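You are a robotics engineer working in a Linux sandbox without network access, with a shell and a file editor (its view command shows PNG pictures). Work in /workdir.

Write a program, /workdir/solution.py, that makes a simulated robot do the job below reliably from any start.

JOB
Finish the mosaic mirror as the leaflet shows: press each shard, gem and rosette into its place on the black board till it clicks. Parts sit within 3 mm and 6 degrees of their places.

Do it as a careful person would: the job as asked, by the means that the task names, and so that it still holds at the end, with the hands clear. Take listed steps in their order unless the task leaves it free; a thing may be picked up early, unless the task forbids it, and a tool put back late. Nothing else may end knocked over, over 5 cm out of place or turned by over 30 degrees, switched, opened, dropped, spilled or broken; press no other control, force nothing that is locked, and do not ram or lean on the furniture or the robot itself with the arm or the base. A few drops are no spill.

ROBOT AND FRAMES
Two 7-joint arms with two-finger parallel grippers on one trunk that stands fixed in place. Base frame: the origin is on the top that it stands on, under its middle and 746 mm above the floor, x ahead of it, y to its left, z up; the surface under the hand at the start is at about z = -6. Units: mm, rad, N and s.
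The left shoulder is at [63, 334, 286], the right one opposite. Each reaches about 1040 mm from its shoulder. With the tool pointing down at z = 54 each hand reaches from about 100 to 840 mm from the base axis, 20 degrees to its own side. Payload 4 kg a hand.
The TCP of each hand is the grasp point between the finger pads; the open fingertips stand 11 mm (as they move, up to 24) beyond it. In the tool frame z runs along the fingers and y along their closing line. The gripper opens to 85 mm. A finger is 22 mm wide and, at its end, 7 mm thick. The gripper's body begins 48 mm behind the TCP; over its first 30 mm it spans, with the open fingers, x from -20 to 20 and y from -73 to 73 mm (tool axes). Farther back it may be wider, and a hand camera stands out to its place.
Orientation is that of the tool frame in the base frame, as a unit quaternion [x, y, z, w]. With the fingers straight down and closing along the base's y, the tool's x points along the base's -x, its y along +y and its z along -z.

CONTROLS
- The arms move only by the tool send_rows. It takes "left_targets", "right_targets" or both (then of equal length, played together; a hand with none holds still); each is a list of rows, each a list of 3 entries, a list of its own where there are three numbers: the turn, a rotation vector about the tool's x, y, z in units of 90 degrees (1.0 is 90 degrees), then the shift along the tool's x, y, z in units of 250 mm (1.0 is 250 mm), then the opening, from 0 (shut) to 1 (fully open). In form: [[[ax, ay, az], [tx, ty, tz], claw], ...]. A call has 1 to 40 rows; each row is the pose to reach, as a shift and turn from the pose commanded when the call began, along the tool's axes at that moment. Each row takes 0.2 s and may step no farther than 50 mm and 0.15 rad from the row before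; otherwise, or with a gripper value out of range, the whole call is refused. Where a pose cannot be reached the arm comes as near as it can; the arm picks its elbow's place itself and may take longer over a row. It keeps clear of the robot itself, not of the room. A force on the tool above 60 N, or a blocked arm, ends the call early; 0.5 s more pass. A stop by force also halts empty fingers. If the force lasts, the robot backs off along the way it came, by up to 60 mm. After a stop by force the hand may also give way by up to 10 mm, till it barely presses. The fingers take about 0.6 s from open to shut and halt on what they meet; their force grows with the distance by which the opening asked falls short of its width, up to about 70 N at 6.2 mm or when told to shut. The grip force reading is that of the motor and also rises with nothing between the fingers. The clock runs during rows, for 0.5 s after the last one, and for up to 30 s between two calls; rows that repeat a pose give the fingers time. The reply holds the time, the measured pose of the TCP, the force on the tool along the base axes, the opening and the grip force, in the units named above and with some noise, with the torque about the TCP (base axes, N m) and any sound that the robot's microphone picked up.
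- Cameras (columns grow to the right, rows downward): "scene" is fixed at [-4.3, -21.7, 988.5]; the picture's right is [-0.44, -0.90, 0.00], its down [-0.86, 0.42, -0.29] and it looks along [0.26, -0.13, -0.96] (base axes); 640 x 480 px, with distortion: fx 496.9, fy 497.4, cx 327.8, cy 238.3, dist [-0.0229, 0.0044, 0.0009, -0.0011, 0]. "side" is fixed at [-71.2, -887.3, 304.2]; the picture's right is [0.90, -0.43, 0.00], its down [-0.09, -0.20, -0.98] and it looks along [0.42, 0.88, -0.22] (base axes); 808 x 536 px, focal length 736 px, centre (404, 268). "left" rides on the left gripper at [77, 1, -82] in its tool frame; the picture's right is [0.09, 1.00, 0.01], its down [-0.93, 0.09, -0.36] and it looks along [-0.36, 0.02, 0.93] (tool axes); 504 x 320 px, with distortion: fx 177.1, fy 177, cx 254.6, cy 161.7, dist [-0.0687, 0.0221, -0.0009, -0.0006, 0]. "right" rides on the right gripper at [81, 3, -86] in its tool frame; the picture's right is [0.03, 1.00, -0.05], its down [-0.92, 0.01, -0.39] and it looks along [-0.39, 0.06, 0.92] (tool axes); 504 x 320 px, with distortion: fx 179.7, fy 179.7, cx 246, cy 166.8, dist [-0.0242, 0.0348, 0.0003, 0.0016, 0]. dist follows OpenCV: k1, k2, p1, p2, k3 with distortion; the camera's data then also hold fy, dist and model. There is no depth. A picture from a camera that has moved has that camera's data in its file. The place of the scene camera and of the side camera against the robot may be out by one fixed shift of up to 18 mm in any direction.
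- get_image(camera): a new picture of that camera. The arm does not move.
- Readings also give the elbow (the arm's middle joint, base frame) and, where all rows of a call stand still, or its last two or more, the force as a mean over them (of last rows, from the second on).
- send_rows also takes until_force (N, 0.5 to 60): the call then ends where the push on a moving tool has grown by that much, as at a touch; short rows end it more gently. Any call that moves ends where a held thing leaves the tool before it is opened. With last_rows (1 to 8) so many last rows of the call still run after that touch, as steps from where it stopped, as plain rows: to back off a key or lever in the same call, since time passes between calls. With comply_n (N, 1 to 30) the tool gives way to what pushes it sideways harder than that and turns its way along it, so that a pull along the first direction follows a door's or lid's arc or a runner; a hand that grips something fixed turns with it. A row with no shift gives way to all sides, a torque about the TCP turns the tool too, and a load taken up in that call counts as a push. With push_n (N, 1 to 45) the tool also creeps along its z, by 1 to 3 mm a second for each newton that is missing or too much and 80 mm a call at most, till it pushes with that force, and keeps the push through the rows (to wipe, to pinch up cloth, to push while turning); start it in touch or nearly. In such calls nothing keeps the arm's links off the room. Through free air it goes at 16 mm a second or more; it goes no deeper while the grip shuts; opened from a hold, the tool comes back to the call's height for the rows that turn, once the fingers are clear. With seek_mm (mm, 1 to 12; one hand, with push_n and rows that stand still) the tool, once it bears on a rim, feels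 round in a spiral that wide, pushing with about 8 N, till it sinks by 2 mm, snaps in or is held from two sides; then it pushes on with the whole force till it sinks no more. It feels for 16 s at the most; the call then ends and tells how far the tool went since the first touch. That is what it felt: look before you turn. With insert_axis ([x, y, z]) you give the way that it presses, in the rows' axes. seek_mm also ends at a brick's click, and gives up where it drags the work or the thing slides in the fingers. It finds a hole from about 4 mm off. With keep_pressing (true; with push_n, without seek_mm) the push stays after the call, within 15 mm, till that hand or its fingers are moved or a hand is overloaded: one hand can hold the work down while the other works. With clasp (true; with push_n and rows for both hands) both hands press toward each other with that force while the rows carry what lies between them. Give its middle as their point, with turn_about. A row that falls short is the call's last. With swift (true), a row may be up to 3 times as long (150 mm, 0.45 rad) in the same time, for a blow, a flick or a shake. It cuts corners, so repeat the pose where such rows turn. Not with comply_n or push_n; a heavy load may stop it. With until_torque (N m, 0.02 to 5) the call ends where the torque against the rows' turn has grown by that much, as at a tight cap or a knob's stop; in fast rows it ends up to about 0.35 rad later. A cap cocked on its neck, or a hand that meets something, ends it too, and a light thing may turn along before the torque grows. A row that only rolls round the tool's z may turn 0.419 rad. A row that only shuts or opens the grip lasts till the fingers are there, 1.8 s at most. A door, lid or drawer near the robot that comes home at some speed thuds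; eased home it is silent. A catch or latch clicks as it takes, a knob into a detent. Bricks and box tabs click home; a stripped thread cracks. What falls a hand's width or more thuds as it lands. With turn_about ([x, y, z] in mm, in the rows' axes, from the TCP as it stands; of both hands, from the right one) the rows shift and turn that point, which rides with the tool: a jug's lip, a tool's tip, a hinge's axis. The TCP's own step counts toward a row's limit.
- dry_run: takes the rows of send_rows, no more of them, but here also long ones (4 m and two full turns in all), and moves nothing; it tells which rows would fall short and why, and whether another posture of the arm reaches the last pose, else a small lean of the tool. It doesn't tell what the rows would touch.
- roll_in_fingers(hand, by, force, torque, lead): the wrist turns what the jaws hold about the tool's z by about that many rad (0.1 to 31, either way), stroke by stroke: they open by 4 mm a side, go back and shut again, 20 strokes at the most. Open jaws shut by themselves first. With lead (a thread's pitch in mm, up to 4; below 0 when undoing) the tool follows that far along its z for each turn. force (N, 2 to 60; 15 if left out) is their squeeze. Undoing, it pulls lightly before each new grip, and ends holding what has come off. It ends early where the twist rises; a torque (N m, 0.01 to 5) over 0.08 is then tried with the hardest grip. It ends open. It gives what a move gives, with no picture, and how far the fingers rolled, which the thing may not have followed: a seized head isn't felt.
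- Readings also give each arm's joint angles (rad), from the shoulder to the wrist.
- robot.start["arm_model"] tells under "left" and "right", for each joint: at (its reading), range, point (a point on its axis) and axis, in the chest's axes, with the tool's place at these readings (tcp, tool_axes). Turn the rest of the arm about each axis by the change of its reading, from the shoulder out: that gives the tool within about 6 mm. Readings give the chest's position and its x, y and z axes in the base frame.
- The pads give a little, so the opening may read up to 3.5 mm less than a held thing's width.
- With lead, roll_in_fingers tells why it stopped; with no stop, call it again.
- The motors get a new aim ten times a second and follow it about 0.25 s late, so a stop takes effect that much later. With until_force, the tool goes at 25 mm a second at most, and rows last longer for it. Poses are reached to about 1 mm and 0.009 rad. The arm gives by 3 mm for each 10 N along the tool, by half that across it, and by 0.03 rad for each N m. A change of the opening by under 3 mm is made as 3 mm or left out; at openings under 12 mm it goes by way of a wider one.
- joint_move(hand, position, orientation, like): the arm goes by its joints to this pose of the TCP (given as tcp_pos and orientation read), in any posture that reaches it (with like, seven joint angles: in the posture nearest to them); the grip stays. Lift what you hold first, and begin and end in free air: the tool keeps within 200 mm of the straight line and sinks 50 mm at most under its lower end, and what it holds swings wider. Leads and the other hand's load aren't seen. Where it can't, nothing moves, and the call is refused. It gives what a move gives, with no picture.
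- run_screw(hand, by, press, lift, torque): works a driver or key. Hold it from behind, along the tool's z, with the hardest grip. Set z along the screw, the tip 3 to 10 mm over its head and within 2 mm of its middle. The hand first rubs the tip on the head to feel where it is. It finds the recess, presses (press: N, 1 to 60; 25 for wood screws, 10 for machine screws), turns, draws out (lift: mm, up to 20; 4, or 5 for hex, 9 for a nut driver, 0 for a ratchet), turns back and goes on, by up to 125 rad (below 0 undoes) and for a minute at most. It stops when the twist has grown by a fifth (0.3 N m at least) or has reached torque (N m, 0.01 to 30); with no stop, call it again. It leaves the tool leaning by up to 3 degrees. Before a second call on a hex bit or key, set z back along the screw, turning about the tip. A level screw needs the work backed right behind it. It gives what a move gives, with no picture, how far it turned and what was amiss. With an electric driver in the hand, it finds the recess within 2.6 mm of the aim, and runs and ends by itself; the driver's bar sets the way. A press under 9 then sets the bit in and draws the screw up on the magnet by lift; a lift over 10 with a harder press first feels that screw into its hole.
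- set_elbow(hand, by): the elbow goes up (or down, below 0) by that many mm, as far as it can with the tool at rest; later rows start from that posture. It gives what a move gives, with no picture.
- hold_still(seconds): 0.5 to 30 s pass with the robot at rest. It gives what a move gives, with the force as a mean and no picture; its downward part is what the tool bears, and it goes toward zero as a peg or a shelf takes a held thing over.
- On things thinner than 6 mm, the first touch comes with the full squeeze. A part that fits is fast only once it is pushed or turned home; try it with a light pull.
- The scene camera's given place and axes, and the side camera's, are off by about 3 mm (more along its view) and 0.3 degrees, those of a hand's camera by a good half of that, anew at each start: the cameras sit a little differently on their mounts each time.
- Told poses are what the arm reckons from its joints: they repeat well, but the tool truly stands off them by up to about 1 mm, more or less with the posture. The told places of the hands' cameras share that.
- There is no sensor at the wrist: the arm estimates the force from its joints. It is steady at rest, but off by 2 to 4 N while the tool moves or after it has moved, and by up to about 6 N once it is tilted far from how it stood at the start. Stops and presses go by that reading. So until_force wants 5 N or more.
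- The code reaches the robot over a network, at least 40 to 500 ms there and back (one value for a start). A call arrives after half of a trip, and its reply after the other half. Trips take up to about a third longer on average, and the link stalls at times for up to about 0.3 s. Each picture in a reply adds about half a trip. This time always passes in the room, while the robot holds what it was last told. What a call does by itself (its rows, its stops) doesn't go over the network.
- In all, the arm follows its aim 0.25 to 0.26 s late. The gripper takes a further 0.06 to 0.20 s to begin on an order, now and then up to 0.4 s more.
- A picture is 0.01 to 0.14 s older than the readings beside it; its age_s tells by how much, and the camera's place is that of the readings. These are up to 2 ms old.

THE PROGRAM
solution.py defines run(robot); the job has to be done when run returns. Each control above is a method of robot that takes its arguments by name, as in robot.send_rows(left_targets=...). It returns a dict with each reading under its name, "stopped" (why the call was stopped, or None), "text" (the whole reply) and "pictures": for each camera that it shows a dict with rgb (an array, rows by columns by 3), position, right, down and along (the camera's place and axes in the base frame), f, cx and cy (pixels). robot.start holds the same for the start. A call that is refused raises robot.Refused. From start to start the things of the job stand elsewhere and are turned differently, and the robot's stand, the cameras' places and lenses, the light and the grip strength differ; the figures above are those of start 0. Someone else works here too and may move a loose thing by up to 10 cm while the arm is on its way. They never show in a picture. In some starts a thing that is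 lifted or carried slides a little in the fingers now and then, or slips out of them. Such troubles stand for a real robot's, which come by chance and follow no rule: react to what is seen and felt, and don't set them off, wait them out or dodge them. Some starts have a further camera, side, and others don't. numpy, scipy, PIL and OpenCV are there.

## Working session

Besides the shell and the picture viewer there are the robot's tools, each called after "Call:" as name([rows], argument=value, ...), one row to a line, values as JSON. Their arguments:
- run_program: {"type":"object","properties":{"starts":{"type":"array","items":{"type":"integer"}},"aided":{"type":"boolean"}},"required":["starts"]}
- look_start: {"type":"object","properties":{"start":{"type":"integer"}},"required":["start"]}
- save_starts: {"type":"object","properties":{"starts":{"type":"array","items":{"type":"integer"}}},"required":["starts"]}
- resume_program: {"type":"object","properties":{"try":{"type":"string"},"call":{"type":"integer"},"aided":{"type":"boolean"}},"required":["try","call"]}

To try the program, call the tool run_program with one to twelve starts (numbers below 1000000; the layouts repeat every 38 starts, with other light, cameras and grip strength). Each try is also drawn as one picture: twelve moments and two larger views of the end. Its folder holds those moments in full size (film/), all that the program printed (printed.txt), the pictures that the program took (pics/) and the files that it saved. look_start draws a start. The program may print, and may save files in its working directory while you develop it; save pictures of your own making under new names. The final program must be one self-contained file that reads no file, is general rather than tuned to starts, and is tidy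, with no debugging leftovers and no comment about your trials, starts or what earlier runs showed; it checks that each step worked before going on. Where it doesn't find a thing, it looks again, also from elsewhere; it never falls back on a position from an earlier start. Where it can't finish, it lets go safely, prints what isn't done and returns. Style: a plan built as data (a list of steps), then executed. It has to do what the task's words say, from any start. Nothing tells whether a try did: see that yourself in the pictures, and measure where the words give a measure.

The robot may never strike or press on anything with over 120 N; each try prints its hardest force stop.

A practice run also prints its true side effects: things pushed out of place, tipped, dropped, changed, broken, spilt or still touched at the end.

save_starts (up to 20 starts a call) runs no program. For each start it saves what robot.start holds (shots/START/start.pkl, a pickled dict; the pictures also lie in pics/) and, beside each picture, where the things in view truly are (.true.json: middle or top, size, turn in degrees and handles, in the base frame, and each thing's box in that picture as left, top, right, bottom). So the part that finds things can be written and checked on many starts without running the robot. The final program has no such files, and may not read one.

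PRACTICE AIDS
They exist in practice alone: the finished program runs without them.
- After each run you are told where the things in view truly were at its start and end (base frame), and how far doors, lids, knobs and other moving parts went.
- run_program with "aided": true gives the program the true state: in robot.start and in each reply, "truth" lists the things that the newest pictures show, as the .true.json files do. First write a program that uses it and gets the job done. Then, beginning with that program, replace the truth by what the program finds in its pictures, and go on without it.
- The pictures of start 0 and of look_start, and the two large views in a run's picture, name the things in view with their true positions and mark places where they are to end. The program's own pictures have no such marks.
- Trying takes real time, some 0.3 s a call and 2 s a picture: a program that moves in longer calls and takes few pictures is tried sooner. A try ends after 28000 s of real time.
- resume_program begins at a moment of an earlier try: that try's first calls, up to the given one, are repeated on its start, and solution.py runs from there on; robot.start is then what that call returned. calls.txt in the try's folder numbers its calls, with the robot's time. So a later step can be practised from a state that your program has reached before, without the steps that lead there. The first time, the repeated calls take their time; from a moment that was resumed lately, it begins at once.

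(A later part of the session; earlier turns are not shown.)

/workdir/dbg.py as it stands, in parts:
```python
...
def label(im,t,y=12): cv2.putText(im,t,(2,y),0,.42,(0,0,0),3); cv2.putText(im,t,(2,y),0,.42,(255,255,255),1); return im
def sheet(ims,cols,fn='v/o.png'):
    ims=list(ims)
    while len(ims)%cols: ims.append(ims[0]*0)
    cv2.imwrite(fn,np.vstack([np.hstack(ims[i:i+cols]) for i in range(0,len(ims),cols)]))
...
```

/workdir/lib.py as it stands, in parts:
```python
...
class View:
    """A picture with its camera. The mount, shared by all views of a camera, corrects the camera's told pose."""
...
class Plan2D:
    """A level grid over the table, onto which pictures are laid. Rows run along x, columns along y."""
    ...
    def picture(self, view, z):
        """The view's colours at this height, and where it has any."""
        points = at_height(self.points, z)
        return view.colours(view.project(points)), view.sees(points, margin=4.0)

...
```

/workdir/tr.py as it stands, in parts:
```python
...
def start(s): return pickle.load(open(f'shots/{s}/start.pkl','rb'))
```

```bash
cd /workdir && cat src/d_parts.py src/f_arm.py
```

```text
# ---------------------------------------------------------------- the parts in pictures

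SPOKES = heading(np.arange(32) * np.pi / 16)


@dataclass
class Sighting:
    shape: Shape
    pose: np.ndarray
    score: float = 0.0

    @property
    def middle(self):
        return moved(self.pose, self.shape.middle)


def edge_marks(view, shape, pose, reach, solids=(), creases=True):
    """Where the view shows the edges of a part that is about at this pose."""
    centre = moved(pose, shape.middle)
    if moved(inverse(view.pose), centre)[2] < 30:
        return Marks()
    zoom = view.pixels_per_mm(centre)
    corners = view.project(moved(pose, shape.vertices)).astype(np.float32)
    spacing = max(2.0, 2.0 / zoom)
    points, directions = along_lines(sides(shape.vertices[cv2.convexHull(corners, returnPoints=False)[:, 0]]), spacing)
    outer = np.ones(len(points), bool)
    lines = shape.creases(moved(inverse(pose), view.eye)) if creases and zoom > 0.8 else []
    if lines:
        more = along_lines(lines, spacing, 1.5)
        points, directions = np.vstack([points, more[0]]), np.vstack([directions, more[1]])
        outer = np.arange(len(points)) < len(outer)
    seen = view.sees(moved(pose, points), solids)
    if not seen.any():
        return Marks()
    points, directions, outer = points[seen], directions[seen] @ pose[:3, :3].T, outer[seen]
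    world = moved(pose, points)
    offsets = np.arange(-2 * reach - 2.5, 2 * reach + 2.6, 0.5)
    colours, gradients = view.profiles(world, directions, offsets)
    step, mean = colours[:, :-2] - colours[:, 2:], cv2.blur(colours, (15, 1))[:, 1:-1]
    own = body_colour(view, shape, pose)
    if shape.kind == "gem":
        inward = step.sum(-1) > 0
    else:
        tint = chroma(colours)
        inward = np.sum((tint[:, :-2] - tint[:, 2:]) * (chroma(own) - tint[:, -2:-1]), -1) > 0
    strength = contrast(step, mean) * np.where(inward | ~outer[:, None], 1.0, 0.4)
    found, strength = peak_offsets(strength, offsets[1:-1], reach)
    broadside = length(np.cross(directions, unit(world - view.eye)))
    weights = np.clip((strength - 0.012) / 0.04, 0, 1) * np.where(outer, 1.0, 0.5) * broadside
    return Marks(points, gradients, np.sum(gradients * world, 1) + found, weights)


def body_colours(view, shape, pose):
    """Colours from all over the part, as far as it is in view."""
    points = moved(pose, np.vstack([shape.middle + k * (shape.vertices - shape.middle) for k in (0.15, 0.4, 0.65)]))
    seen = view.sees(points)
    return view.colours(view.project(points[seen] if seen.any() else points)[None])[0]


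def body_colour(view, shape, pose):
    return np.median(body_colours(view, shape, pose), 0)


def fit_part(views, shape, pose, expected, leeway, reaches=(3, 1.5, 1), solids=()):
    """Fits a part's pose to its edges. The leeway says how far, in the part's axes, it may be from the expected pose."""
    stiffness = 1 / np.square(leeway)
    for reach in reaches:
        marks = Marks.joined(edge_marks(view, shape, pose, reach, solids, reach < 2) for view in views)
        for _ in range(3):
            misses, slopes = marks.misses(pose), marks.slopes(pose, pose)
            weights = marks.weights / (1 + (misses / (0.5 * reach)) ** 2)
            off = inverse(expected) @ pose
            carry = np.kron(np.eye(2), off[:3, :3])
            lean = np.cross((0, 0, 1), off[:3, 2])
            strain = np.array([*off[:3, 3], lean[0], lean[1], yaw_of(off)])
            normal = slopes.T @ (slopes * weights[:, None]) + carry.T @ (carry * stiffness[:, None])
            pose = pose @ twist(np.linalg.solve(normal, -slopes.T @ (misses * weights) - carry.T @ (stiffness * strain)))
    return Sighting(shape, pose, outline_score(views, shape, pose, solids))


def outline_score(views, shape, pose, solids=()):
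    """From 0 to about 1: how much of the part's outline the views show at this pose."""
    marks = Marks.joined(edge_marks(view, shape, pose, 1.0, solids, False) for view in views)
    return np.sum(marks.weights * np.exp(-0.5 * (marks.misses(pose) / 0.7) ** 2)) / max(0.85 * len(marks.values), 15)


# ---------------------------------------------------------------- the arms

DOWN = turn(y=np.pi)
WRIST = (0.0, 0.0, -309.5)
NEAREST_WRIST, FARTHEST_WRIST = 252.0, 722.0


class Setback(Exception):
    """A step did not work out; it may be tried again."""


def between(start, end, step=45.0):
    """Poses from just after the start to the end, near enough together to be rows."""
    motion = untwist(inverse(start) @ end)
    count = int(max(1, np.ceil(length(motion[:3]) / step), np.ceil(length(motion[3:]) / 0.14)))
    return [start @ twist(motion * k / count) for k in range(1, count + 1)]


def through(poses, step=45.0):
    return [pose for a, b in zip(poses, poses[1:]) for pose in between(a, b, step)]


def surface_points(low, high, spacing):
    axes = [np.linspace(a, b, int(np.ceil((b - a) / spacing)) + 1) for a, b in zip(low, high)]
    points = np.array(list(itertools.product(*axes)))
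    return points[np.sum(np.isclose(points, low) | np.isclose(points, high), 1) >= 2]


class Arm:
    """One arm with its gripper and its camera."""

    def __init__(self, robot, side):
        self.robot, self.side = robot, side
        start, model = robot.start, robot.start["arm_model"][side]
        chest = pose_of(np.transpose(start["chest axes"]), start["chest position"])
        self.rest, self.limits = np.array(model["at"]), np.transpose(model["range"])
        self.pivots, self.axes = moved(chest, model["point"]), np.array(model["axis"]) @ chest[:3, :3].T
        self.rest_tool = chest @ pose_of(np.transpose(model["tool_axes"]), model["tcp"])
        self.shoulder = np.array([*self.pivots[0, :2], self.pivots[1, 2]])
        self.outward = np.sign(self.shoulder[1])
        self.read(start)
        self.aim, self.opening = self.tool, FULL_OPENING
        self.mount = np.zeros(6)
        self.lens = View(start["pictures"][side], self.mount)
        self.camera = inverse(self.tool) @ self.lens.told
        self.hulls = {}
        self.clicked = False

    def read(self, reply):
        value = lambda name: np.array(reply[f"{self.side}_{name}"], float)
        self.tool = pose_of(Rotation.from_quat(value("orientation")).as_matrix(), value("tcp_pos"))
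        self.joints, self.force, self.width = value("joint angles"), value("contact_force"), float(value("grip_width"))

    # -- kinematics

    def forward(self, joints):
        """The tool's pose, and the joints' places and axes."""
        chain, pivots, axes = np.eye(4), np.zeros((7, 3)), np.zeros((7, 3))
        for k, angle in enumerate(joints - self.rest):
            pivots[k], axes[k] = moved(chain, self.pivots[k]), chain[:3, :3] @ self.axes[k]
            step = turn(*self.axes[k] * angle)
            step[:3, 3] = self.pivots[k] - step[:3, :3] @ self.pivots[k]
            chain = chain @ step
        return chain @ self.rest_tool, pivots, axes

    def joints_along(self, joints, poses):
        """The joint angles after following these poses with the least motion, or None if the arm can't."""
        low, high = self.limits[0] + 0.02, self.limits[1] - 0.02
        for pose in poses:
            before = joints
            for _ in range(8):
                tool, pivots, axes = self.forward(joints)
                spin = cv2.Rodrigues(pose[:3, :3] @ tool[:3, :3].T)[0][:, 0]
                miss = np.concatenate([(pose[:3, 3] - tool[:3, 3]) / 300, spin])
                if length(miss) < 0.004:
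                    break
                slopes = np.hstack([np.cross(axes, tool[:3, 3] - pivots) / 300, axes])
                joints = np.clip(joints + slopes @ np.linalg.solve(slopes.T @ slopes + 1e-4 * np.eye(6), miss), low, high)
            else:
                return None
            if np.abs(joints - before).max() > 0.6:
                return None
        return joints

    def in_range(self, tool):
        return NEAREST_WRIST < length(moved(tool, WRIST) - self.shoulder) < FARTHEST_WRIST

    def stance(self, tool):
        """A pose as the arm sees it: the wrist's bearing, distance and height, the tool's lean and its spin."""
        wrist = moved(tool, WRIST) - self.shoulder
        bearing = np.arctan2(wrist[1], wrist[0])
        upright = turn(z=-bearing) @ tool @ turn(x=np.pi)
        lean = unit(np.cross((0, 0, 1), upright[:3, 2])) * tilt_of(upright)
        return np.array([bearing, length(wrist[:2]), wrist[2], lean[0], lean[1], yaw_of(turn(*-lean) @ upright)])

    def from_stance(self, stance):
        bearing, distance, height, lean_x, lean_y, spin = stance
        wrist = shift(*self.shoulder) @ turn(z=bearing) @ shift(distance, 0, height)
        return wrist @ turn(lean_x, lean_y) @ turn(z=spin) @ turn(x=np.pi) @ shift(z=-WRIST[2])

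    def sweeps(self, start, end):
        """Ways to swing round the shoulder from one pose to another: one for each sense of the tool's spin."""
        a, b = self.stance(start), self.stance(end)
        for extra in (0, -2 * np.pi * np.sign(b[5] - a[5])):
            change = b - a + (0, 0, 0, 0, 0, extra)
            if abs(change[5]) > 6.0:
                continue
            fine = [self.from_stance(a + change * k / 8) for k in range(9)]
            steps = np.array([untwist(inverse(p) @ q) for p, q in zip(fine, fine[1:])])
            count = int(8 * max(length(steps[:, :3]).max() / 44, length(steps[:, 3:]).max() / 0.135)) + 1
            yield [self.from_stance(a + change * k / count) for k in range(1, count + 1)]

    def hull(self, opening):
        """Points on the hand, in the tool's frame: those of the fingertips, and those of all that is behind them."""
        opening = round(opening)
        if opening not in self.hulls:
            boxes = gripper_boxes(opening)
            tips = np.vstack([surface_points(*boxes[k], 5.5) for k in (0, 1, 4, 5)])
            rest = [surface_points(*boxes[k], 22) for k in (2, 3, 6, 7)]
            rest.append(moved(self.camera, surface_points((-14, -14, -27), (14, 14, 2), 30)))
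            rest.append(surface_points((30, -46, -185), (80, 46, -145), 48))
            rest += [at_height(polygon(40 if z > -150 else 46, 10), z) for z in range(-75, -360, -40)]
            self.hulls[opening] = tips, np.vstack(rest)
        return self.hulls[opening]

    def solids(self):
        """Boxes round the arm's links and hand, as it stands."""
        _, pivots, _ = self.forward(self.joints)
        ends = [(*self.shoulder[:2], -20), self.shoulder, pivots[3], moved(self.tool, WRIST)]
        solids = [placed(box((-46, -75, -356), (100, 75, 25)), self.tool)]
        for a, b in zip(np.array(ends), ends[1:]):
            z = unit(b - a)
            x = unit(np.cross(z, (0.6, 0.8, 0.01)))
            solids.append(placed(prism(polygon(48, 12), -30, length(b - a) + 45), pose_of(np.array([x, np.cross(z, x), z]).T, a)))
        return solids

    # -- motion

    def rows(self, poses, opening):
        """Rows for the poses. Each rotation vector carries on from the one before, also past half a turn."""
        rows, last = [], np.zeros(3)
        for pose in poses:
            motion = untwist(inverse(self.aim) @ pose)
            last = min((motion[3:] + k * 2 * np.pi * unit(motion[3:]) for k in (0, -1)), key=lambda v: length(v - last))
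            rows.append([(last / (np.pi / 2)).tolist(), (motion[:3] / 250).tolist(), float(np.clip(opening / FULL_OPENING, 0, 1))])
        return {f"{self.side}_targets": rows}

    def can_follow(self, poses):
        """Asks the robot whether it reaches all of these poses, one after the other."""
        some = [poses[k] for k in np.unique(np.linspace(len(poses) - 1, 0, 40).round().astype(int))]
        try:
            return "every row is in reach" in self.robot.dry_run(**self.rows(some, self.opening))["text"]
        except self.robot.Refused:
            return False

    def play(self, poses, opening=None, **options):
        """Sends one call of rows and gives back why it stopped early, if it did."""
        self.opening = self.opening if opening is None else opening
        reply = self.robot.send_rows(**self.rows(poses, self.opening), **options)
        self.read(reply)
        self.clicked |= "click" in reply["text"]
        trouble = reply["stopped"] or ("out of reach" if "out of reach" in reply["text"] else None)
        self.aim = self.tool if trouble else poses[-1]
        return trouble

    def follow(self, poses, opening=None, rest=1):
        poses = poses + poses[-1:] * rest
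        for first in range(0, len(poses), 40):
            trouble = self.play(poses[first:first + 40], opening)
            if trouble:
                raise Setback(f"the {self.side} arm did not get there: {trouble}")

    def go(self, pose, opening=None, step=20.0, rest=1):
        self.follow(between(self.aim, pose, step), opening, rest)

    def grip(self, opening):
        self.follow([self.aim], opening, rest=0)

    def look(self):
        picture = self.robot.get_image(camera=self.side)["pictures"][self.side]
        return View(picture, self.mount, [placed(box(*b), self.tool) for b in gripper_boxes(min(self.width, FULL_OPENING))])

    def would_see(self, tool, opening, points):
        """Which of the points the camera would have in view with the tool at this pose."""
        self.lens.told = tool @ self.camera
        return self.lens.sees(points, [placed(box(*b), tool) for b in gripper_boxes(opening)], border=8)
```

```bash
cd /workdir && cat exp.py dbg.py tr.py rep.py build.sh
```

```text
import pickle,time
np.set_printoptions(precision=2,suppress=True,linewidth=170)
DOWN=turn(y=np.pi)
def true_pose(t,shape):
    seat=shape.seats[0].copy(); seat[:3,3]=0
    v=moved(seat,shape.vertices); c=(v.min(0)+v.max(0))/2
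    if shape.pin: c[2]=(15*shape.scale-shape.pin)/2
    return shift(*t['centre'])@turn(z=np.radians(t['yaw']))@shift(*-c)@seat

def run(robot):
    st=robot.start; A=Arm(robot,'left'); B=Arm(robot,'right'); log=[]
    sr=robot.send_rows; last={}
    def send(**k):
        r=sr(**k); last['ex']={k:v for k,v in r.items() if k not in st and 'allow' not in k and 'mean' not in k}; return r
    class Rb:
        def __getattr__(s,n): return send if n=='send_rows' else getattr(robot,n)
    A.robot=Rb()
    def say(t): print(t,'err',untwist(inverse(A.aim)@A.tool)*[1,1,1,57,57,57],'F',A.force,'w',A.width,last['ex'] or '')
    def route(A,S,q,T,h=110):
        up=lambda T:shift(z=max(0,h-T[2,3]))@T
        for sw in A.sweeps(up(S),up(T)):
            P=through([S,up(S),*sw,T]); q2=A.joints_along(q,P)
            if q2 is not None: return P,q2
        return None,None
    def via(T,A=A,g=None):
        P,q=route(A,A.aim,A.joints,T)
        assert P and A.can_follow(P)
        A.follow(P,g)
        if np.abs(q-A.joints).max()>.15: print('joints',q,A.joints)
    def pic(tag=''):
        v=A.look(); log.append((tag,v,A.tool,A.width)); return v
    for a in(A,B):
        via(a.from_stance([a.outward*.7,262,360,0,0,np.clip(a.stance(a.aim)[5],-1.5,1.5)]),a)
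        print(a.joints); a.read(robot.set_elbow(hand=a.side,by=200)); print(a.joints,untwist(inverse(a.aim)@a.tool))
    sv=View(robot.get_image(camera='scene')['pictures']['scene'],np.zeros(6))
    b=Board.search(sv).fitted([sv],(3,2,1.5),leeway=(30,30,1,.2,.05)); c=b.pose[:3,3]
    V=[]
    for d,yaw,tl in [((0,20,170),1.57,0),((0,0,70),1.57,.3),((40,0,70),0,.3),((0,0,70),1.57,-.2),((-40,0,70),2.9,.1)]:
        via(shift(*(c+d))@turn(z=yaw)@DOWN@turn(y=tl)); V.append(pic('cal'))
    b=b.fitted(V[:1],(8,6,4,2)).right_way_round(V[:1]).fitted(V,(6,3,2,1.5,1.5),mounts=[(A.mount,[3,3,3,.004,.004,.004])])
    print(b.pose[:3,3],b.scale,A.mount)
    via(shift(320,145,80)@turn(z=1.57)@DOWN)
    for rad in(200,160,125,100):
      for yaw in(0.3,.8,1.3,1.8,2.8):
        o=[]
        for tl in(-.3,.3,.5,.7,.9):
            X=shift(60+rad,330,25)@turn(z=yaw)@DOWN@turn(y=tl)
            if not A.in_range(X): continue
            P,q=route(A,A.aim,A.joints,X)
            if P is None: o.append((tl,'noik')); continue
            t=robot.dry_run(**A.rows(P[::-2][::-1],50))['text']; o.append((tl,'ok' if 'every' in t else t.split('(',1)[1][:75]))
        print(rad,yaw,o)
    done=[]
    for k,seat,off in [('pink',0,(0,0)),('purple',0,(1.5,0)),('red',0,(0,2.5)),('gem',0,(1,1)),('rosette',0,(0,0)),('rosette',2,(1.5,0))]:
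        t=sorted([t for t in st['truth'] if k in t['name'] and t['centre'][1]>0 and 'size' in t],key=lambda t:t['centre'][1])[seat>0]
        sh=Shape(k,b.scale); P=true_pose(t,sh); goal=b.pose@sh.seats[seat]
        Gs=[turn(z=a)@shift(z=6+tip_depth(sh.width))@DOWN for a in(0,np.pi)]
        if sh.pin: P=shift(*P[:3,3])@turn(z=1.3); goal=shift(*goal[:3,3])@turn(z=1.0); Gs=Gs[:1]
        rel=inverse(b.pose)@goal
        G=min(Gs,key=lambda G:max(abs(A.stance(P@G)[5]),abs(A.stance(goal@G)[5])))
        via(shift(z=70)@P@G,g=sh.width+20); v1=pic('hover '+k); A.go(shift(z=25)@P@G); v2=pic('hover2 '+k)
        a=fit_part([v1,v2],sh,P,P,[10,10,3,.001,.001,.3 if not sh.pin else .001]); print('=====',k,off,untwist(inverse(P)@a.pose),a.score); P=a.pose
        if a.score<.5: continue
        A.go(P@G,step=10,rest=2); say('down'); A.grip(0); say('shut'); H=inverse(A.tool)@P
        A.go(shift(z=50)@P@G); v=pic('held '+k); T=A.tool
        a=fit_part([v],sh,T@H,T@H,[3,3,3,.05,.1,.05]); print('inhand',untwist(inverse(T@H)@a.pose)*[1,1,1,57,57,57],untwist(inverse(T@inverse(G))@a.pose)*[1,1,1,57,57,57],a.score)
        via(shift(z=25+sh.pin)@goal@G); v=pic('over '+k); T=A.tool
        a=fit_part([v],sh,T@H,T@H,[3,3,.3,.005,.02,.05 if not sh.pin else .001]); print('inhand',untwist(inverse(T@H)@a.pose)*[1,1,1,57,57,57],a.score); H=inverse(T)@a.pose
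        b2=b.fitted([v],(3,2,1.5),solids=[placed(sh.solid,a.pose)]+[placed(s.solid,b.pose@r) for s,r in done],leeway=(3,3,.2,.02,1e-5)); print('board',untwist(inverse(b.pose)@b2.pose)*[1,1,1,57,57,57])
        E=b2.pose@rel@shift(*off)@inverse(H); A.clicked=False
        for dz in([10,7,4] if sh.pin else [5,2])+[0,-2,-5,-8,-12]:
            A.go(shift(z=dz)@E,step=6,rest=2); say(f'dz {dz}')
            if A.clicked: break
        A.go(shift(z=.5)@E); A.grip(sh.width+10); say('open'); A.go(shift(z=45)@E); v=pic('after '+k)
        a=fit_part([v],sh,b2.pose@rel,b2.pose@rel,[3,3,3,.1,.1,.1]); print('after',untwist(inverse(b2.pose@rel)@a.pose)*[1,1,1,57,57,57],a.score)
        done.append((sh,rel))
        pickle.dump([(t,vars(v),T,w) for t,v,T,w in log],open('log.pkl','wb')) if seat else 0
from lib import *
import pickle
np.set_printoptions(precision=2,suppress=True,linewidth=170)
def crop(view,sights,size=240,centre=None,half=None):
    s=sights[0] if sights else None
    if centre is None:
        u=view.project(moved(s.pose,s.shape.vertices)); centre=(u.min(0)+u.max(0))/2; half=np.ptp(u,axis=0).max()*.65+4
    k=size/2/half
    M=np.array([[k,0,size/2-k*centre[0]],[0,k,size/2-k*centre[1]]])
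    im=cv2.warpAffine(np.clip(view.rgb,0,255).astype(np.uint8)[:,:,::-1].copy(),M,(size,size),flags=cv2.INTER_CUBIC)
    for s in sights:
        f=lambda X:((view.project(moved(s.pose,X))-centre)*k+size/2)
        h=cv2.convexHull(f(s.shape.vertices).astype(np.float32))
        cv2.polylines(im,[np.round(h*16).astype(np.int32)],True,(255,255,0),1,cv2.LINE_AA,4)
        for a,b in s.shape.creases(moved(inverse(s.pose),view.eye)):
            cv2.polylines(im,[np.round(f(np.array([a,b]))*16).astype(np.int32)],False,(0,0,0),1,cv2.LINE_AA,4)
    return im
def label(im,t,y=12): cv2.putText(im,t,(2,y),0,.42,(0,0,0),3); cv2.putText(im,t,(2,y),0,.42,(255,255,255),1); return im
def sheet(ims,cols,fn='v/o.png'):
    ims=list(ims)
    while len(ims)%cols: ims.append(ims[0]*0)
    cv2.imwrite(fn,np.vstack([np.hstack(ims[i:i+cols]) for i in range(0,len(ims),cols)]))
def tool_of(r,h): return pose_of(Rotation.from_quat(r[h+'_orientation']).as_matrix(),r[h+'_tcp_pos'])
def kind_of(t):
    w=t['name'].split()
    return w[0] if w[-1]=='shard' else w[-1] if w[-1] in('gem','rosette') else None
def true_pose(t,shape):
    seat=shape.seats[0].copy(); seat[:3,3]=0
    v=moved(seat,shape.vertices); c=(v.min(0)+v.max(0))/2
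    if shape.pin: c[2]=(15*shape.scale-shape.pin)/2
    return shift(*t['centre'])@turn(z=np.radians(t['yaw']))@shift(*-c)@seat
def true_board(T):
    b=[t for t in T if 'board' in t['name']][0]; s=b['size'][0]/306
    return Board(shift(*b['centre'])@turn(z=np.radians(b['yaw']))@shift(0,-11.65*s,4.7*s),s)
import glob,json,pickle
def truth(s):
    T={}
    for f in glob.glob(f'shots/{s}/pics/*.true.json'):
        for t in json.load(open(f))['things']:
            T[(t['name'],tuple(t.get('centre',t.get('top',[]))))]=t
    return list(T.values())
def start(s): return pickle.load(open(f'shots/{s}/start.pkl','rb'))
def rep(fn,*pairs):
    s=open(fn).read()
    for a,b in zip(pairs[::2],pairs[1::2]):
        assert s.count(a)==1,(fn,s.count(a),a)
        s=s.replace(a,b)
    open(fn,'w').write(s)
cd /workdir; cat src/[a-z]_*.py > lib.py
```

Call:
run_program(starts=[3], aided=true)

```text
start 3: the program ran to its end; ended at 279 s after 200 calls; force stops 0; side effects: none; picture: runs/005_start3/film.png
truly, at the start (base frame, mm): black mirror board middle [347.0, -131.0, 9.0], turned -94.0 degrees; blue shard middle [374.0, -306.0, 21.0], turned 124.0 degrees; yellow shard middle [284.0, 213.0, 20.0], turned 18.0 degrees; pink shard middle [392.0, 185.0, 20.0], turned -55.0 degrees; teal shard middle [217.0, -454.0, 20.0], turned -91.0 degrees; orange shard middle [142.0, -428.0, 7.0], turned -50.0 degrees; purple shard middle [401.0, 53.0, 20.0], turned -170.0 degrees; green shard middle [366.0, -466.0, 20.0], turned 1.0 degrees; red shard middle [283.0, 80.0, 20.0], turned 78.0 degrees; white gem middle [489.0, 112.0, 20.0], turned -137.0 degrees; white gem middle [436.0, -435.0, 20.0], turned -115.0 degrees; gold rosette middle [487.0,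 214.0, 15.0], turned 168.0 degrees; gold rosette middle [448.0, -333.0, 15.0], turned 49.0 degrees; gold rosette middle [476.0, 56.0, 15.0], turned 160.0 degrees; gold rosette middle [437.0, -493.0, 15.0], turned -35.0 degrees; mirror leaflet middle [630.0, -168.0, 132.0], turned -92.0 degrees
truly, at the end (base frame, mm): black mirror board middle [347.0, -132.0, 9.0], turned -94.0 degrees; blue shard middle [373.0, -306.0, 21.0], turned 125.0 degrees; yellow shard middle [284.0, 213.0, 20.0], turned 18.0 degrees; pink shard middle [391.0, -75.0, 23.0], turned -95.0 degrees; teal shard middle [217.0, -454.0, 20.0], turned -91.0 degrees; orange shard middle [142.0, -428.0, 7.0], turned -50.0 degrees; purple shard middle [261.0, -121.0, 23.0], turned -95.0 degrees; green shard middle [366.0, -467.0, 20.0], turned 1.0 degrees; red shard middle [331.0, -206.0, 23.0], turned -94.0 degrees; white gem middle [345.0, -3.0, 23.0], turned -95.0 degrees; white gem middle [436.0, -435.0, 20.0], turned -115.0 degrees; gold rosette middle [267.0, 3.0, 19.0], turned 150.0 degrees; gold rosette middle [448.0, -334.0, 15.0], turned 49.0 degrees; gold rosette middle [423.0, -9.0, 17.0], turned 142.0 degrees; gold rosette middle [437.0, -493.0, 15.0], turned -35.0 degrees; first shard tray middle [376.0, 143.0, 5.0], turned -94.0 degrees
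 0.23  0.01  0.23] F [ 0.  -0.9  0.7] w 45.2 
after [ 0.09  0.37  2.74 -0.61  1.8   0.24] 0.8952192834070049
===== rosette (0, 0) [ 0.33 -0.02 -0.18  0.   -0.    0.  ] 0.8747139935228224
down err [-0.26 -0.23 -0.03  0.16 -0.02  0.17] F [0.2 0.2 0. ] w 45.2 
shut err [-0.31 -0.42 -0.43  0.16 -0.02  0.01] F [0.1 0.5 0.4] w 26.4 
inhand [-0.52 -0.33  0.27  0.35 -0.4  -0.09] [-0.84  0.18 -0.16  0.51 -0.38 -0.08] 0.9054177962868506
inhand [-0.35 -0.33  0.02  0.   -0.08  0.  ] 0.8714355798378562
board [ 0.37 -0.02 -0.01  0.    0.   -0.25]
dz 10 err [ 0.18  0.43 -0.07 -0.07  0.25  0.21] F [ 0.5 -0.4  0.6] w 26.4 
dz 7 err [ 0.07  0.26  0.03 -0.07  0.25  0.21] F [-1.6 -0.7  0.9] w 26.4 
dz 4 err [ 0.04  0.04  0.14 -0.07  0.25  0.21] F [ 0.3 -0.6  0.7] w 26.4 
dz 0 err [ 0.24 -0.21 -1.26 -0.01  0.15  0.21] F [-1.  -0.1  3.9] w 26.4 {'heard': 'snap'}
dz -2 err [ 0.24 -0.22 -3.26 -0.01  0.15  0.21] F [-1.2  0.7  7.3] w 26.4 
dz -5 err [ 0.25 -0.22 -6.26 -0.01  0.15  0.21] F [-2.6  1.9 13.1] w 26.4 
dz -8 err [ 0.2  -0.32 -9.26 -0.06 -0.01  0.21] F [-3.9  3.6 18.9] w 26.4 
dz -12 err [  0.28  -0.38 -13.26  -0.06  -0.01   0.21] F [-5.5  5.5 26.9] w 26.4 
open err [ 0.07 -0.1  -0.36 -0.01  0.15  0.21] F [-0.1  0.5  0.7] w 35.5 
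after [-0.11 -0.06  2.24 -0.56 -1.6   0.47] 0.8719390702420444
===== rosette (1.5, 0) [-0.36 -0.03  1.1   0.   -0.    0.  ] 0.8710266676787619
down err [ 0.08  0.11 -0.14  0.16 -0.02 -0.15] F [-0.1  1.6  1.7] w 45.6 
shut err [ 0.05  0.01 -0.44  0.16 -0.02 -0.15] F [0.  1.9 2.2] w 26.4 
inhand [-0.36  0.04 -0.41 -0.3  -1.22 -0.09] [-0.32  0.11 -0.86 -0.14 -1.2  -0.24] 0.9368589756157741
inhand [-0.49 -0.09  0.02 -0.   -0.04 -0.  ] 0.9062081935662346
board [-0.13 -0.04 -0.04  0.    0.   -0.39]
dz 10 err [ 0.21  0.22 -0.57 -0.1  -0.12 -0.07] F [-1.3  1.2  4.8] w 26.4 
dz 7 err [ 0.21  0.21 -3.57 -0.05 -0.22 -0.07] F [-1.2  1.8  9.4] w 26.4 
dz 4 err [ 0.3   0.15 -6.57 -0.05 -0.22 -0.07] F [-1.9  3.  16.8] w 26.4 
dz 0 err [  0.38   0.08 -10.57  -0.15  -0.28  -0.07] F [-2.9  5.  26.6] w 26.4 
dz -2 err [  0.47   0.02 -12.57  -0.2   -0.43  -0.07] F [-3.4  6.  31.4] w 26.4 
dz -5 err [  0.64  -0.1  -15.57  -0.14  -0.53  -0.07] F [-4.1  7.4 38.5] w 26.4 
dz -8 err [  0.72  -0.16 -18.77  -0.14  -0.53  -0.07] F [-4.7  8.8 45.8] w 26.4 
dz -12 err [  0.72  -0.17 -22.67  -0.04  -0.48   0.08] F [-5.7  9.4 54.9] w 26.4 
open err [  0.44   0.17 -10.17  -0.1   -0.12  -0.07] F [0.8 0.5 1.3] w 35.5 
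after [-0.21  0.03  2.01  0.52 -1.87  0.27] 0.8493179703346031
```

```bash
cd /workdir && cut -c1-330 runs/005_start3/printed.txt | head -100
```

```text
[-0.69 -0.11  0.02  1.87 -0.    1.39  1.51]
[-0.69 -0.11  0.01  1.87 -0.    1.39  1.51] [-0.08 -0.37 -0.   -0.    0.    0.01]
[-1.35 -0.12 -0.56  1.85 -0.06  1.39  1.6 ]
[-1.35 -0.12 -0.56  1.85 -0.06  1.39  1.6 ] [ 0.28 -0.26  0.6   0.   -0.    0.  ]
[ 335.88 -130.29   12.73] 1.0175614546640965 [ 0.16 -0.12 -4.38  0.   -0.    0.  ]
200 0.3 [(0.3, 'ok'), (0.5, 'ok'), (0.7, 'ok'), (0.9, 'ok')]
200 0.8 [(0.3, 'ok'), (0.5, 'ok'), (0.7, 'ok'), (0.9, 'ok')]
200 1.3 [(0.5, 'ok'), (0.7, 'ok'), (0.9, 'ok')]
200 1.8 [(0.9, 'ok')]
200 2.8 [(-0.3, 'ok')]
160 0.3 [(0.5, 'ok'), (0.7, 'ok'), (0.9, 'ok')]
160 0.8 [(0.5, 'ok'), (0.7, 'ok'), (0.9, 'ok')]
160 1.3 [(0.7, 'ok'), (0.9, 'ok')]
160 1.8 [(0.9, 'ok')]
160 2.8 []
125 0.3 [(0.5, 'ok'), (0.7, 'ok'), (0.9, 'ok')]
125 0.8 [(0.5, 'ok'), (0.7, 'ok'), (0.9, 'ok')]
125 1.3 [(0.7, 'ok'), (0.9, 'ok')]
125 1.8 [(0.9, "row 7: the arm would meet the robot's body; short by 13.0 mm and 0.244 rad;")]
125 2.8 []
100 0.3 [(0.7, 'ok'), (0.9, 'ok')]
100 0.8 [(0.7, 'ok'), (0.9, 'ok')]
100 1.3 [(0.9, "row 7: the arm would meet the robot's body; short by 16.0 mm and 0.192 rad;")]
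100 1.8 []
100 2.8 []
===== pink (0, 0) [ 0.4   0.29  1.12 -0.   -0.    0.01] 0.9500820329098559
down err [-0.12 -0.23 -0.23 -0.11  0.01  0.15] F [-0.9  0.4  1.2] w 57.1 
shut err [-0.02 -0.25 -0.43 -0.11  0.01  0.15] F [-0.7  0.   1.1] w 36.7 
inhand [-0.04 -0.28 -1.15  0.46 -0.12  0.2 ] [-0.03 -0.47 -1.58  0.58 -0.11  0.35] 0.9095235650586521
inhand [ 0.31  0.17 -0.03  0.   -0.12  0.66] 0.8288971181270391
board [0.2  0.13 0.07 0.   0.   0.09]
dz 5 err [ 0.03 -0.49  0.06 -0.08 -0.05 -0.11] F [ 0.2 -2.1 -0.2] w 36.7 
dz 2 err [ 0.44 -0.66 -1.54  0.07  0.01 -0.11] F [ 0.  -0.8  3.1] w 36.7 
dz 0 err [ 0.48 -0.09 -3.44  0.07  0.01 -0.11] F [-0.8  0.4  6.7] w 36.7 
dz -2 err [ 0.75 -0.25 -5.44  0.07  0.01 -0.11] F [-1.8  1.9 10.5] w 36.7 
dz -5 err [ 0.75 -0.1  -8.44  0.07  0.01 -0.11] F [-1.8  3.1 15.8] w 36.7 
dz -8 err [  0.81  -0.17 -11.44   0.07   0.01  -0.11] F [-2.6  3.4 20.9] w 36.7 
dz -12 err [  0.87  -0.24 -15.34   0.07   0.01  -0.11] F [-4.2  5.4 27.9] w 36.7 
open err [ 0.13  0.01 -2.94  0.01  0.16 -0.11] F [-0.3 -0.3  0.6] w 47.3 
after [ 6.56 -0.78 10.84 -1.31  0.61 -0.6 ] 0.7924842933410452
===== purple (1.5, 0) [0.32 0.36 0.05 0.   0.   0.01] 0.9490586505067217
down err [ 0.2  -0.02  0.01  0.13 -0.22  0.38] F [-0.5  0.5  1.7] w 57.1 
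shut err [ 0.3  -0.01 -0.29  0.09  0.24 -0.07] F [ 1.1 -0.6  0.9] w 36.7 
inhand [ 0.09 -0.15 -0.14  0.16  0.08  0.31] [ 0.52 -0.09 -0.43  0.25 -0.15  0.23] 0.9051527434843002
inhand [ 0.16 -0.14  0.05  0.01  0.05  0.69] 0.8122347081370784
board [-0.16 -0.47 -0.05  0.    0.    0.03]
dz 5 err [-0.41  0.07 -0.18 -0.26 -0.18  0.05] F [0.6 0.3 0.7] w 36.7 
dz 2 err [-0.01  0.04 -0.77 -0.18 -0.1   0.05] F [ 0.8 -2.3  3.2] w 36.7 
dz 0 err [-0.01  0.03 -2.67 -0.02 -0.11  0.05] F [ 0.2 -0.5  7.8] w 36.7 
dz -2 err [ 0.38 -0.2  -4.67 -0.02 -0.11  0.05] F [ 0.2 -0.1  9.8] w 36.7 
dz -5 err [ 0.77 -0.54 -7.87 -0.01  0.06  0.05] F [-0.6  0.1 15.3] w 36.7 
dz -8 err [  0.98  -0.56 -10.77  -0.02  -0.11   0.05] F [-1.5  2.1 21.3] w 36.7 
dz -12 err [  1.09  -0.57 -14.67  -0.02  -0.11   0.05] F [-2.6  4.5 29. ] w 36.7 
open err [-0.01  0.03 -1.97 -0.26 -0.18  0.05] F [ 0.4 -0.5  2. ] w 47.3 
after [ 0.98  0.86  3.63  1.66 -0.23  0.42] 0.9174301067048989
===== red (0, 2.5) [ 0.02  0.59  0.98  0.   -0.    0.01] 0.8767754871160571
down err [-0.05 -0.58  0.24  0.01  0.11  0.07] F [-0.8  1.   1.4] w 57.1 
shut err [ 0.18 -0.43 -0.06  0.01  0.11  0.07] F [-0.6  0.2  1.3] w 36.7 
inhand [-0.47  0.39 -1.98  0.57 -0.22  0.11] [-0.71 -0.04 -2.03  0.56 -0.11  0.18] 0.9176147238616651
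inhand [ 0.46  0.65  0.   -0.04 -0.66 -0.53] 0.8153601038371986
board [-0.48 -0.76  0.04  0.    0.   -0.13]
dz 5 err [ 0.41  0.72 -0.08 -0.29  0.1   0.3 ] F [0.4 1.1 0. ] w 36.7 
dz 2 err [ 0.2   0.73 -1.48 -0.29  0.22  0.19] F [0.  3.3 3.2] w 36.7 
dz 0 err [ 0.07  0.64 -3.48 -0.29  0.22  0.19] F [-0.4  4.5  5.8] w 36.7 
dz -2 err [ 0.05  0.64 -5.38 -0.29  0.22  0.19] F [-1.   5.9  9.2] w 36.7 
dz -5 err [-0.08  0.64 -8.38 -0.18  0.1   0.3 ] F [-1.5  6.  13.3] w 36.7 
dz -8 err [ -0.1    0.64 -11.28  -0.18   0.1    0.19] F [-2.2  7.7 18. ] w 36.7 
dz -12 err [ -0.15   0.53 -15.28  -0.18   0.1    0.3 ] F [-3.1 10.3 24.6] w 36.7 
open err [ 0.19  0.83 -2.98 -0.18  0.21  0.3 ] F [-0.1 -0.6 -0.2] w 47.3 
after [ 3.61  1.    9.18 -2.87 -5.64 -0.48] 0.7305244188381473
===== gem (1, 1) [0.06 0.16 0.82 0.   0.   0.02] 0.867728976933156
down err [-0.28 -0.33 -0.29  0.1  -0.04  0.16] F [-0.7  0.2  1.4] w 55.3 
shut err [-0.07 -0.41 -0.59  0.1  -0.04  0.16] F [-0.7 -0.1  1.5] w 34.3 
inhand [-0.05 -0.23  0.24  1.08 -0.47 -0.2 ] [ 0.05 -0.69 -0.35  0.97 -0.51 -0.04] 0.4203883418779247
inhand [ 0.02  0.31  0.03 -0.01  0.02  0.11] 0.9357444395175546
board [ 0.29  0.22  0.18  0.    0.   -0.16]
dz 5 err [-0.03  0.23  0.11  0.12  0.02  0.11] F [-0.1 -0.4  1.1] w 34.3 
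dz 2 err [ 0.07  0.32 -1.29  0.12  0.02  0.23] F [ 0.1 -1.9  2.9] w 34.3 
dz 0 err [ 0.09  0.52 -3.29  0.12  0.02  0.23] F [-0.7 -0.9  7.7] w 34.3 
dz -2 err [ 0.09  0.51 -5.19  0.01  0.14  0.23] F [-1.6 -1.  11.7] w 34.3 
dz -5 err [ 0.09  0.61 -8.19  0.01  0.14  0.23] F [-2.7  0.1 18.1] w 34.3 
dz -8 err [  0.2    0.79 -11.1    0.01   0.14   0.23] F [-4.   1.8 24.6] w 34.3 
dz -12 err [  0.5    0.76 -15.2    0.01   0.14   0.23] F [-5.6  3.7 33.2] w 34.3 
open err [ 0.07  0.32 -2.69  0.23  0.01  0.23] F [ 0.  -0.9  0.7] w 45.2 
after [ 0.09  0.37  2.74 -0.61  1.8   0.24] 0.8952192834070049
===== rosette (0, 0) [ 0.33 -0.02 -0.18  0.   -0.    0.  ] 0.8747139935228224
down err [-0.26 -0.23 -0.03  0.16 -0.02  0.17] F [0.2 0.2 0. ] w 45.2 
shut err [-0.31 -0.42 -0.43  0.16 -0.02  0.01] F [0.1 0.5 0.4] w 26.4 
inhand [-0.52 -0.33  0.27  0.35 -0.4  -0.09] [-0.84  0.18 -0.16  0.51 -0.38 -0.08] 0.9054177962868506
inhand [-0.35 -0.33  0.02  0.   -0.08  0.  ] 0.8714355798378562
board [ 0.37 -0.02 -0.01  0.    0.   -0.25]
dz 10 err [ 0.18  0.43 -0.07 -0.07  0.25  0.21] F [ 0.5 -0.4  0.6] w 26.4 
dz 7 err [ 0.07  0.26  0.03 -0.07  0.25  0.21] F [-1.6 -0.7  0.9] w 26.4 
dz 4 err [ 0.04  0.04  0.14 -0.07  0.25  0.21] F [ 0.3 -0.6  0.7] w 26.4 
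dz 0 err [ 0.24 -0.21 -1.26 -0.01  0.15  0.21] F [-1.  -0.1  3.9] w 26.4 {'heard': 'snap'}
dz -2 err [ 0.24 -0.22 -3.26 -0.01  0.15  0.21] F [-1.2  0.7  7.3] w 26.4 
dz -5 err [ 0.25 -0.22 -6.26 -0.01  0.15  0.21] F [-2.6  1.9 13.1] w 26.4 
dz -8 err [ 0.2  -0.32 -9.26 -0.06 -0.01  0.21] F [-3.9  3.6 18.9] w 26.4 
dz -12 err [  0.28  -0.38 -13.26  -0.06  -0.01   0.21] F [-5.5  5.5 26.9] w 26.4 
open err [ 0.07 -0.1  -0.36 -0.01  0.15  0.21] F [-0.1  0.5  0.7] w 35.5 
```

View /workdir/runs/005_start3/film.png

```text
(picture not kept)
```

```bash
cd /workdir && ls runs/005_start3 runs/005_start3/pics | head -90; sed -n 60,100p runs/005_start3/calls.txt | cut -c1-200
```

```text
runs/005_start3:
calls.txt
film
film.png
log.pkl
pics
printed.txt
solution.py

runs/005_start3/pics:
000_left.json
000_left.png
000_right.json
000_right.png
000_scene.json
000_scene.png
000_side.json
000_side.png
009_scene.json
009_scene.png
013_left.json
013_left.png
016_left.json
016_left.png
020_left.json
020_left.png
024_left.json
024_left.png
027_left.json
027_left.png
073_left.json
073_left.png
076_left.json
076_left.png
081_left.json
081_left.png
084_left.json
084_left.png
098_left.json
098_left.png
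102_left.json
102_left.png
104_left.json
104_left.png
109_left.json
109_left.png
113_left.json
113_left.png
126_left.json
126_left.png
129_left.json
129_left.png
132_left.json
132_left.png
137_left.json
137_left.png
140_left.json
140_left.png
153_left.json
153_left.png
157_left.json
157_left.png
159_left.json
159_left.png
164_left.json
164_left.png
167_left.json
167_left.png
180_left.json
180_left.png
183_left.json
183_left.png
186_left.json
186_left.png
190_left.json
190_left.png
193_left.json
193_left.png
207_left.json
207_left.png
210_left.json
210_left.png
212_left.json
212_left.png
217_left.json
217_left.png
220_left.json
220_left.png
233_left.json
233_left.png
60 62.1 s dry_run
61 62.5 s dry_run
62 66.3 s send_rows
63 66.7 s get_image
64 68.7 s send_rows
65 69.1 s get_image
66 71.3 s send_rows
67 73.4 s send_rows
68 75.1 s send_rows
69 75.6 s get_image
70 76.2 s dry_run
71 79.2 s send_rows
72 79.6 s get_image
73 82.0 s send_rows
74 83.6 s send_rows
75 85.1 s send_rows
76 86.7 s send_rows
77 88.2 s send_rows
78 89.7 s send_rows
79 91.3 s send_rows
80 92.6 s send_rows
81 94.4 s send_rows
82 96.1 s send_rows
83 96.6 s get_image
84 97.3 s dry_run
85 102.0 s send_rows
86 102.5 s get_image
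87 104.5 s send_rows
88 104.9 s get_image
89 107.1 s send_rows
90 108.7 s send_rows
91 110.4 s send_rows
92 110.8 s get_image
93 111.5 s dry_run
94 115.0 s send_rows
95 115.5 s get_image
96 117.9 s send_rows
97 119.5 s send_rows
98 121.0 s send_rows
99 122.6 s send_rows
100 124.2 s send_rows
```

```bash
cd /workdir && cat > exp2.py <<'EOF'
import pickle,time
np.set_printoptions(precision=2,suppress=True,linewidth=170)
def run(robot):
    print(list(robot.start.keys()))
    def mv(dz,claw=0,**k):
        r=robot.send_rows(left_targets=[[[0,0,0],[0,0,dz/250],claw]]*3,**k)
        print(dz,r['left_tcp_pos'],r['left_contact_force'],r.get('heard'),r['stopped'],r['left_grip_width'])
        return r
    def tr():
        r=robot.get_image(camera='left')
        print([t for t in r['truth'] if 'pink' in t['name'] or 'board' in t['name']])
    tr()
    r=mv(20); print(r['text'])
    r=mv(3); tr()
    mv(-6); tr(); mv(6)
    for k in range(6): r=mv(5)
    tr()
    mv(-30); mv(-4); mv(-4); tr()
EOF
cp exp2.py solution.py
```

```text
(no output)
```

Call:
resume_program(try="005_start3", call=72, aided=true)

```text
start 3: the program crashed; ended at 80 s after 0 calls; force stops 0; side effects: mosaic pink is still touched; picture: runs/006_start3/film.png
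truly, at the start (base frame, mm): black mirror board middle [347.0, -131.0, 9.0], turned -94.0 degrees; blue shard middle [374.0, -306.0, 21.0], turned 124.0 degrees; yellow shard middle [284.0, 213.0, 20.0], turned 18.0 degrees; pink shard middle [392.0, 185.0, 20.0], turned -55.0 degrees; teal shard middle [217.0, -454.0, 20.0], turned -91.0 degrees; orange shard middle [142.0, -428.0, 7.0], turned -50.0 degrees; purple shard middle [401.0, 53.0, 20.0], turned -170.0 degrees; green shard middle [366.0, -466.0, 20.0], turned 1.0 degrees; red shard middle [283.0, 80.0, 20.0], turned 78.0 degrees; white gem middle [489.0, 112.0, 20.0], turned -137.0 degrees; white gem middle [436.0, -435.0, 20.0], turned -115.0 degrees; gold rosette middle [487.0, 214.0, 15.0], turned 168.0 degrees; gold rosette middle [448.0, -333.0, 15.0], turned 49.0 degrees; gold rosette middle [476.0, 56.0, 15.0], turned 160.0 degrees; gold rosette middle [437.0, -493.0, 15.0], turned -35.0 degrees; mirror leaflet middle [630.0, -168.0, 132.0], turned -92.0 degrees
truly, at the end (base frame, mm): black mirror board middle [347.0, -131.0, 9.0], turned -94.0 degrees; blue shard middle [374.0, -306.0, 21.0], turned 124.0 degrees; yellow shard middle [284.0, 213.0, 20.0], turned 18.0 degrees; pink shard middle [390.0, -74.0, 44.0], turned -94.0 degrees; teal shard middle [217.0, -454.0, 20.0], turned -91.0 degrees; orange shard middle [142.0, -428.0, 7.0], turned -50.0 degrees; purple shard middle [401.0, 53.0, 20.0], turned -170.0 degrees; green shard middle [366.0, -466.0, 20.0], turned 1.0 degrees; red shard middle [283.0, 80.0, 20.0], turned 78.0 degrees; white gem middle [489.0, 112.0, 20.0], turned -137.0 degrees; white gem middle [436.0, -435.0, 20.0], turned -115.0 degrees; gold rosette middle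 [487.0, 214.0, 15.0], turned 168.0 degrees; gold rosette middle [448.0, -333.0, 15.0], turned 49.0 degrees; gold rosette middle [476.0, 56.0, 15.0], turned 160.0 degrees; gold rosette middle [437.0, -493.0, 15.0], turned -35.0 degrees; first shard tray middle [375.0, 143.0, 5.0], turned -94.0 degrees
Traceback (most recent call last):
  File "solution.py", line 2, in <module>
    np.set_printoptions(precision=2,suppress=True,linewidth=170)
    ^^
NameError: name 'np' is not defined
```

```bash
cd /workdir && cat lib.py exp2.py > solution.py
```

```text
(no output)
```

Call:
resume_program(try="005_start3", call=72, aided=true)

```text
start 3: the program ran to its end; ended at 103 s after 18 calls; force stops 1, the hardest at 63 N; side effects: mosaic pink is still touched; picture: runs/007_start3/film.png
truly, at the start (base frame, mm): black mirror board middle [347.0, -131.0, 9.0], turned -94.0 degrees; blue shard middle [374.0, -306.0, 21.0], turned 124.0 degrees; yellow shard middle [284.0, 213.0, 20.0], turned 18.0 degrees; pink shard middle [392.0, 185.0, 20.0], turned -55.0 degrees; teal shard middle [217.0, -454.0, 20.0], turned -91.0 degrees; orange shard middle [142.0, -428.0, 7.0], turned -50.0 degrees; purple shard middle [401.0, 53.0, 20.0], turned -170.0 degrees; green shard middle [366.0, -466.0, 20.0], turned 1.0 degrees; red shard middle [283.0, 80.0, 20.0], turned 78.0 degrees; white gem middle [489.0, 112.0, 20.0], turned -137.0 degrees; white gem middle [436.0, -435.0, 20.0], turned -115.0 degrees; gold rosette middle [487.0, 214.0, 15.0], turned 168.0 degrees; gold rosette middle [448.0, -333.0, 15.0], turned 49.0 degrees; gold rosette middle [476.0, 56.0, 15.0], turned 160.0 degrees; gold rosette middle [437.0, -493.0, 15.0], turned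 -35.0 degrees; mirror leaflet middle [630.0, -168.0, 132.0], turned -92.0 degrees
truly, at the end (base frame, mm): black mirror board middle [347.0, -131.0, 46.0], turned -94.0 degrees; blue shard middle [373.0, -320.0, 20.0], turned 128.0 degrees; yellow shard middle [283.0, 215.0, 20.0], turned 18.0 degrees; pink shard middle [390.0, -74.0, 60.0], turned -94.0 degrees; teal shard middle [217.0, -454.0, 20.0], turned -91.0 degrees; orange shard middle [142.0, -428.0, 7.0], turned -50.0 degrees; purple shard middle [401.0, 55.0, 20.0], turned -170.0 degrees; green shard middle [366.0, -466.0, 20.0], turned 1.0 degrees; red shard middle [283.0, 83.0, 20.0], turned 78.0 degrees; white gem middle [488.0, 114.0, 20.0], turned -137.0 degrees; white gem middle [436.0, -435.0, 20.0], turned -115.0 degrees; gold rosette middle [487.0, 217.0, 15.0], turned 168.0 degrees; gold rosette middle [448.0, -333.0, 15.0], turned 49.0 degrees; gold rosette middle [476.0, 59.0, 15.0], turned 160.0 degrees; gold rosette middle [437.0, -493.0, 15.0], turned -35.0 degrees; first shard tray middle [375.0, 146.0, 5.0], turned -94.0 degrees
 131.9, 569.1]
right_tcp_pos: [260.7, -498.6, 335.7]
right_orientation: [0.921, 0.389, -0.001, 0.0]
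right_contact_force: [-0.7, 1.8, -0.8]
right_mean force: [-0.64, 1.77, -0.82]
right_torque: [-0.31, -0.06, -0.06]
right_grip_width: 85.2
right_finger_force: 0.0
right_joint angles: [-1.408, -0.12, -0.607, 1.855, -0.068, 1.388, 1.616]
right_elbow: [45.0, -276.9, 703.1]
left joints allow a turn about the tool's z of: [3.84, -3.84]
chest position: [0.1, -0.1, 285.8]
chest axes: [[1.0, 0.0, 0.0], [0.0, 1.0, 0.0], [0.0, 0.0, 1.0]]
3 [392.0, -80.0, 46.0] [-0.8, 2.0, 5.2] None None 36.7
[{'name': 'black mirror board', 'centre': [346.0, -131.0, 9.0], 'size': [312.0, 236.0, 20.0], 'yaw': -94.0, 'tilt': 0, 'foot_top_z': [-1.0, 19.0]}, {'name': 'pink shard', 'centre': [389.0, -74.0, 23.0], 'size': [68.0, 63.0, 16.0], 'yaw': -94.0, 'tilt': 0, 'foot_top_z': [15.0, 32.0]}]
-6 [391.7, -80.1, 49.6] [-0.8, 0.0, 0.0] None None 36.7
[{'name': 'black mirror board', 'centre': [346.0, -131.0, 9.0], 'size': [312.0, 236.0, 20.0], 'yaw': -94.0, 'tilt': 0, 'foot_top_z': [-1.0, 19.0]}, {'name': 'pink shard', 'centre': [389.0, -74.0, 27.0], 'size': [68.0, 63.0, 16.0], 'yaw': -94.0, 'tilt': 0, 'foot_top_z': [19.0, 36.0]}]
6 [392.1, -80.1, 45.7] [-1.6, 1.5, 3.4] None None 36.7
5 [392.2, -80.2, 45.6] [-3.3, 3.8, 12.6] None None 36.7
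5 [392.3, -80.3, 45.5] [-5.5, 6.5, 21.8] None None 36.7
5 [392.4, -80.4, 45.4] [-6.7, 8.5, 29.1] None None 36.7
5 [391.9, -79.7, 44.6] [-9.1, 14.7, 42.9] snap None 36.7
5 [392.0, -79.8, 44.6] [-10.0, 16.3, 48.0] None None 36.7
5 [391.5, -78.8, 44.3] [-2.6, 2.7, 3.0] None stopped in row 2 (left hand): the force on the tool passed its limit at 63 N (the readings are from after the stop); the commanded pose is now the measured one 36.7
[{'name': 'black mirror board', 'centre': [346.0, -130.0, 9.0], 'size': [312.0, 236.0, 20.0], 'yaw': -94.0, 'tilt': 0, 'foot_top_z': [-1.0, 19.0]}, {'name': 'pink shard', 'centre': [389.0, -73.0, 22.0], 'size': [68.0, 63.0, 16.0], 'yaw': -94.0, 'tilt': 0, 'foot_top_z': [14.0, 31.0]}]
-30 [392.6, -79.0, 74.4] [0.0, 1.1, -6.9] None None 36.7
-4 [392.0, -79.7, 78.4] [1.4, 0.6, -8.0] None None 36.7
-4 [392.4, -79.7, 82.3] [1.0, -0.3, -6.1] None None 36.7
[{'name': 'black mirror board', 'centre': [347.0, -131.0, 46.0], 'size': [312.0, 236.0, 20.0], 'yaw': -94.0, 'tilt': 0, 'foot_top_z': [36.0, 56.0]}, {'name': 'pink shard', 'centre': [390.0, -74.0, 60.0], 'size': [68.0, 63.0, 16.0], 'yaw': -94.0, 'tilt': 0, 'foot_top_z': [52.0, 68.0]}]
```

```bash
cd /workdir && cat > t3.py <<'EOF'
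from dbg import *; from tr import *
import sys
ims=[]
for s in range(int(sys.argv[1]),int(sys.argv[2])):
    st=start(s); v=View(st['pictures']['scene'],np.zeros(6))
    g=Plan2D((-20,-760),(740,760),3.2); c,seen=g.picture(v,10)
    im=(c*seen[...,None]).astype(np.uint8)[::-1,::-1,::-1].copy(); ims.append(label(im,str(s)))
sheet(ims,4)
EOF
python t3.py 0 20
```

```text
(no output)
```

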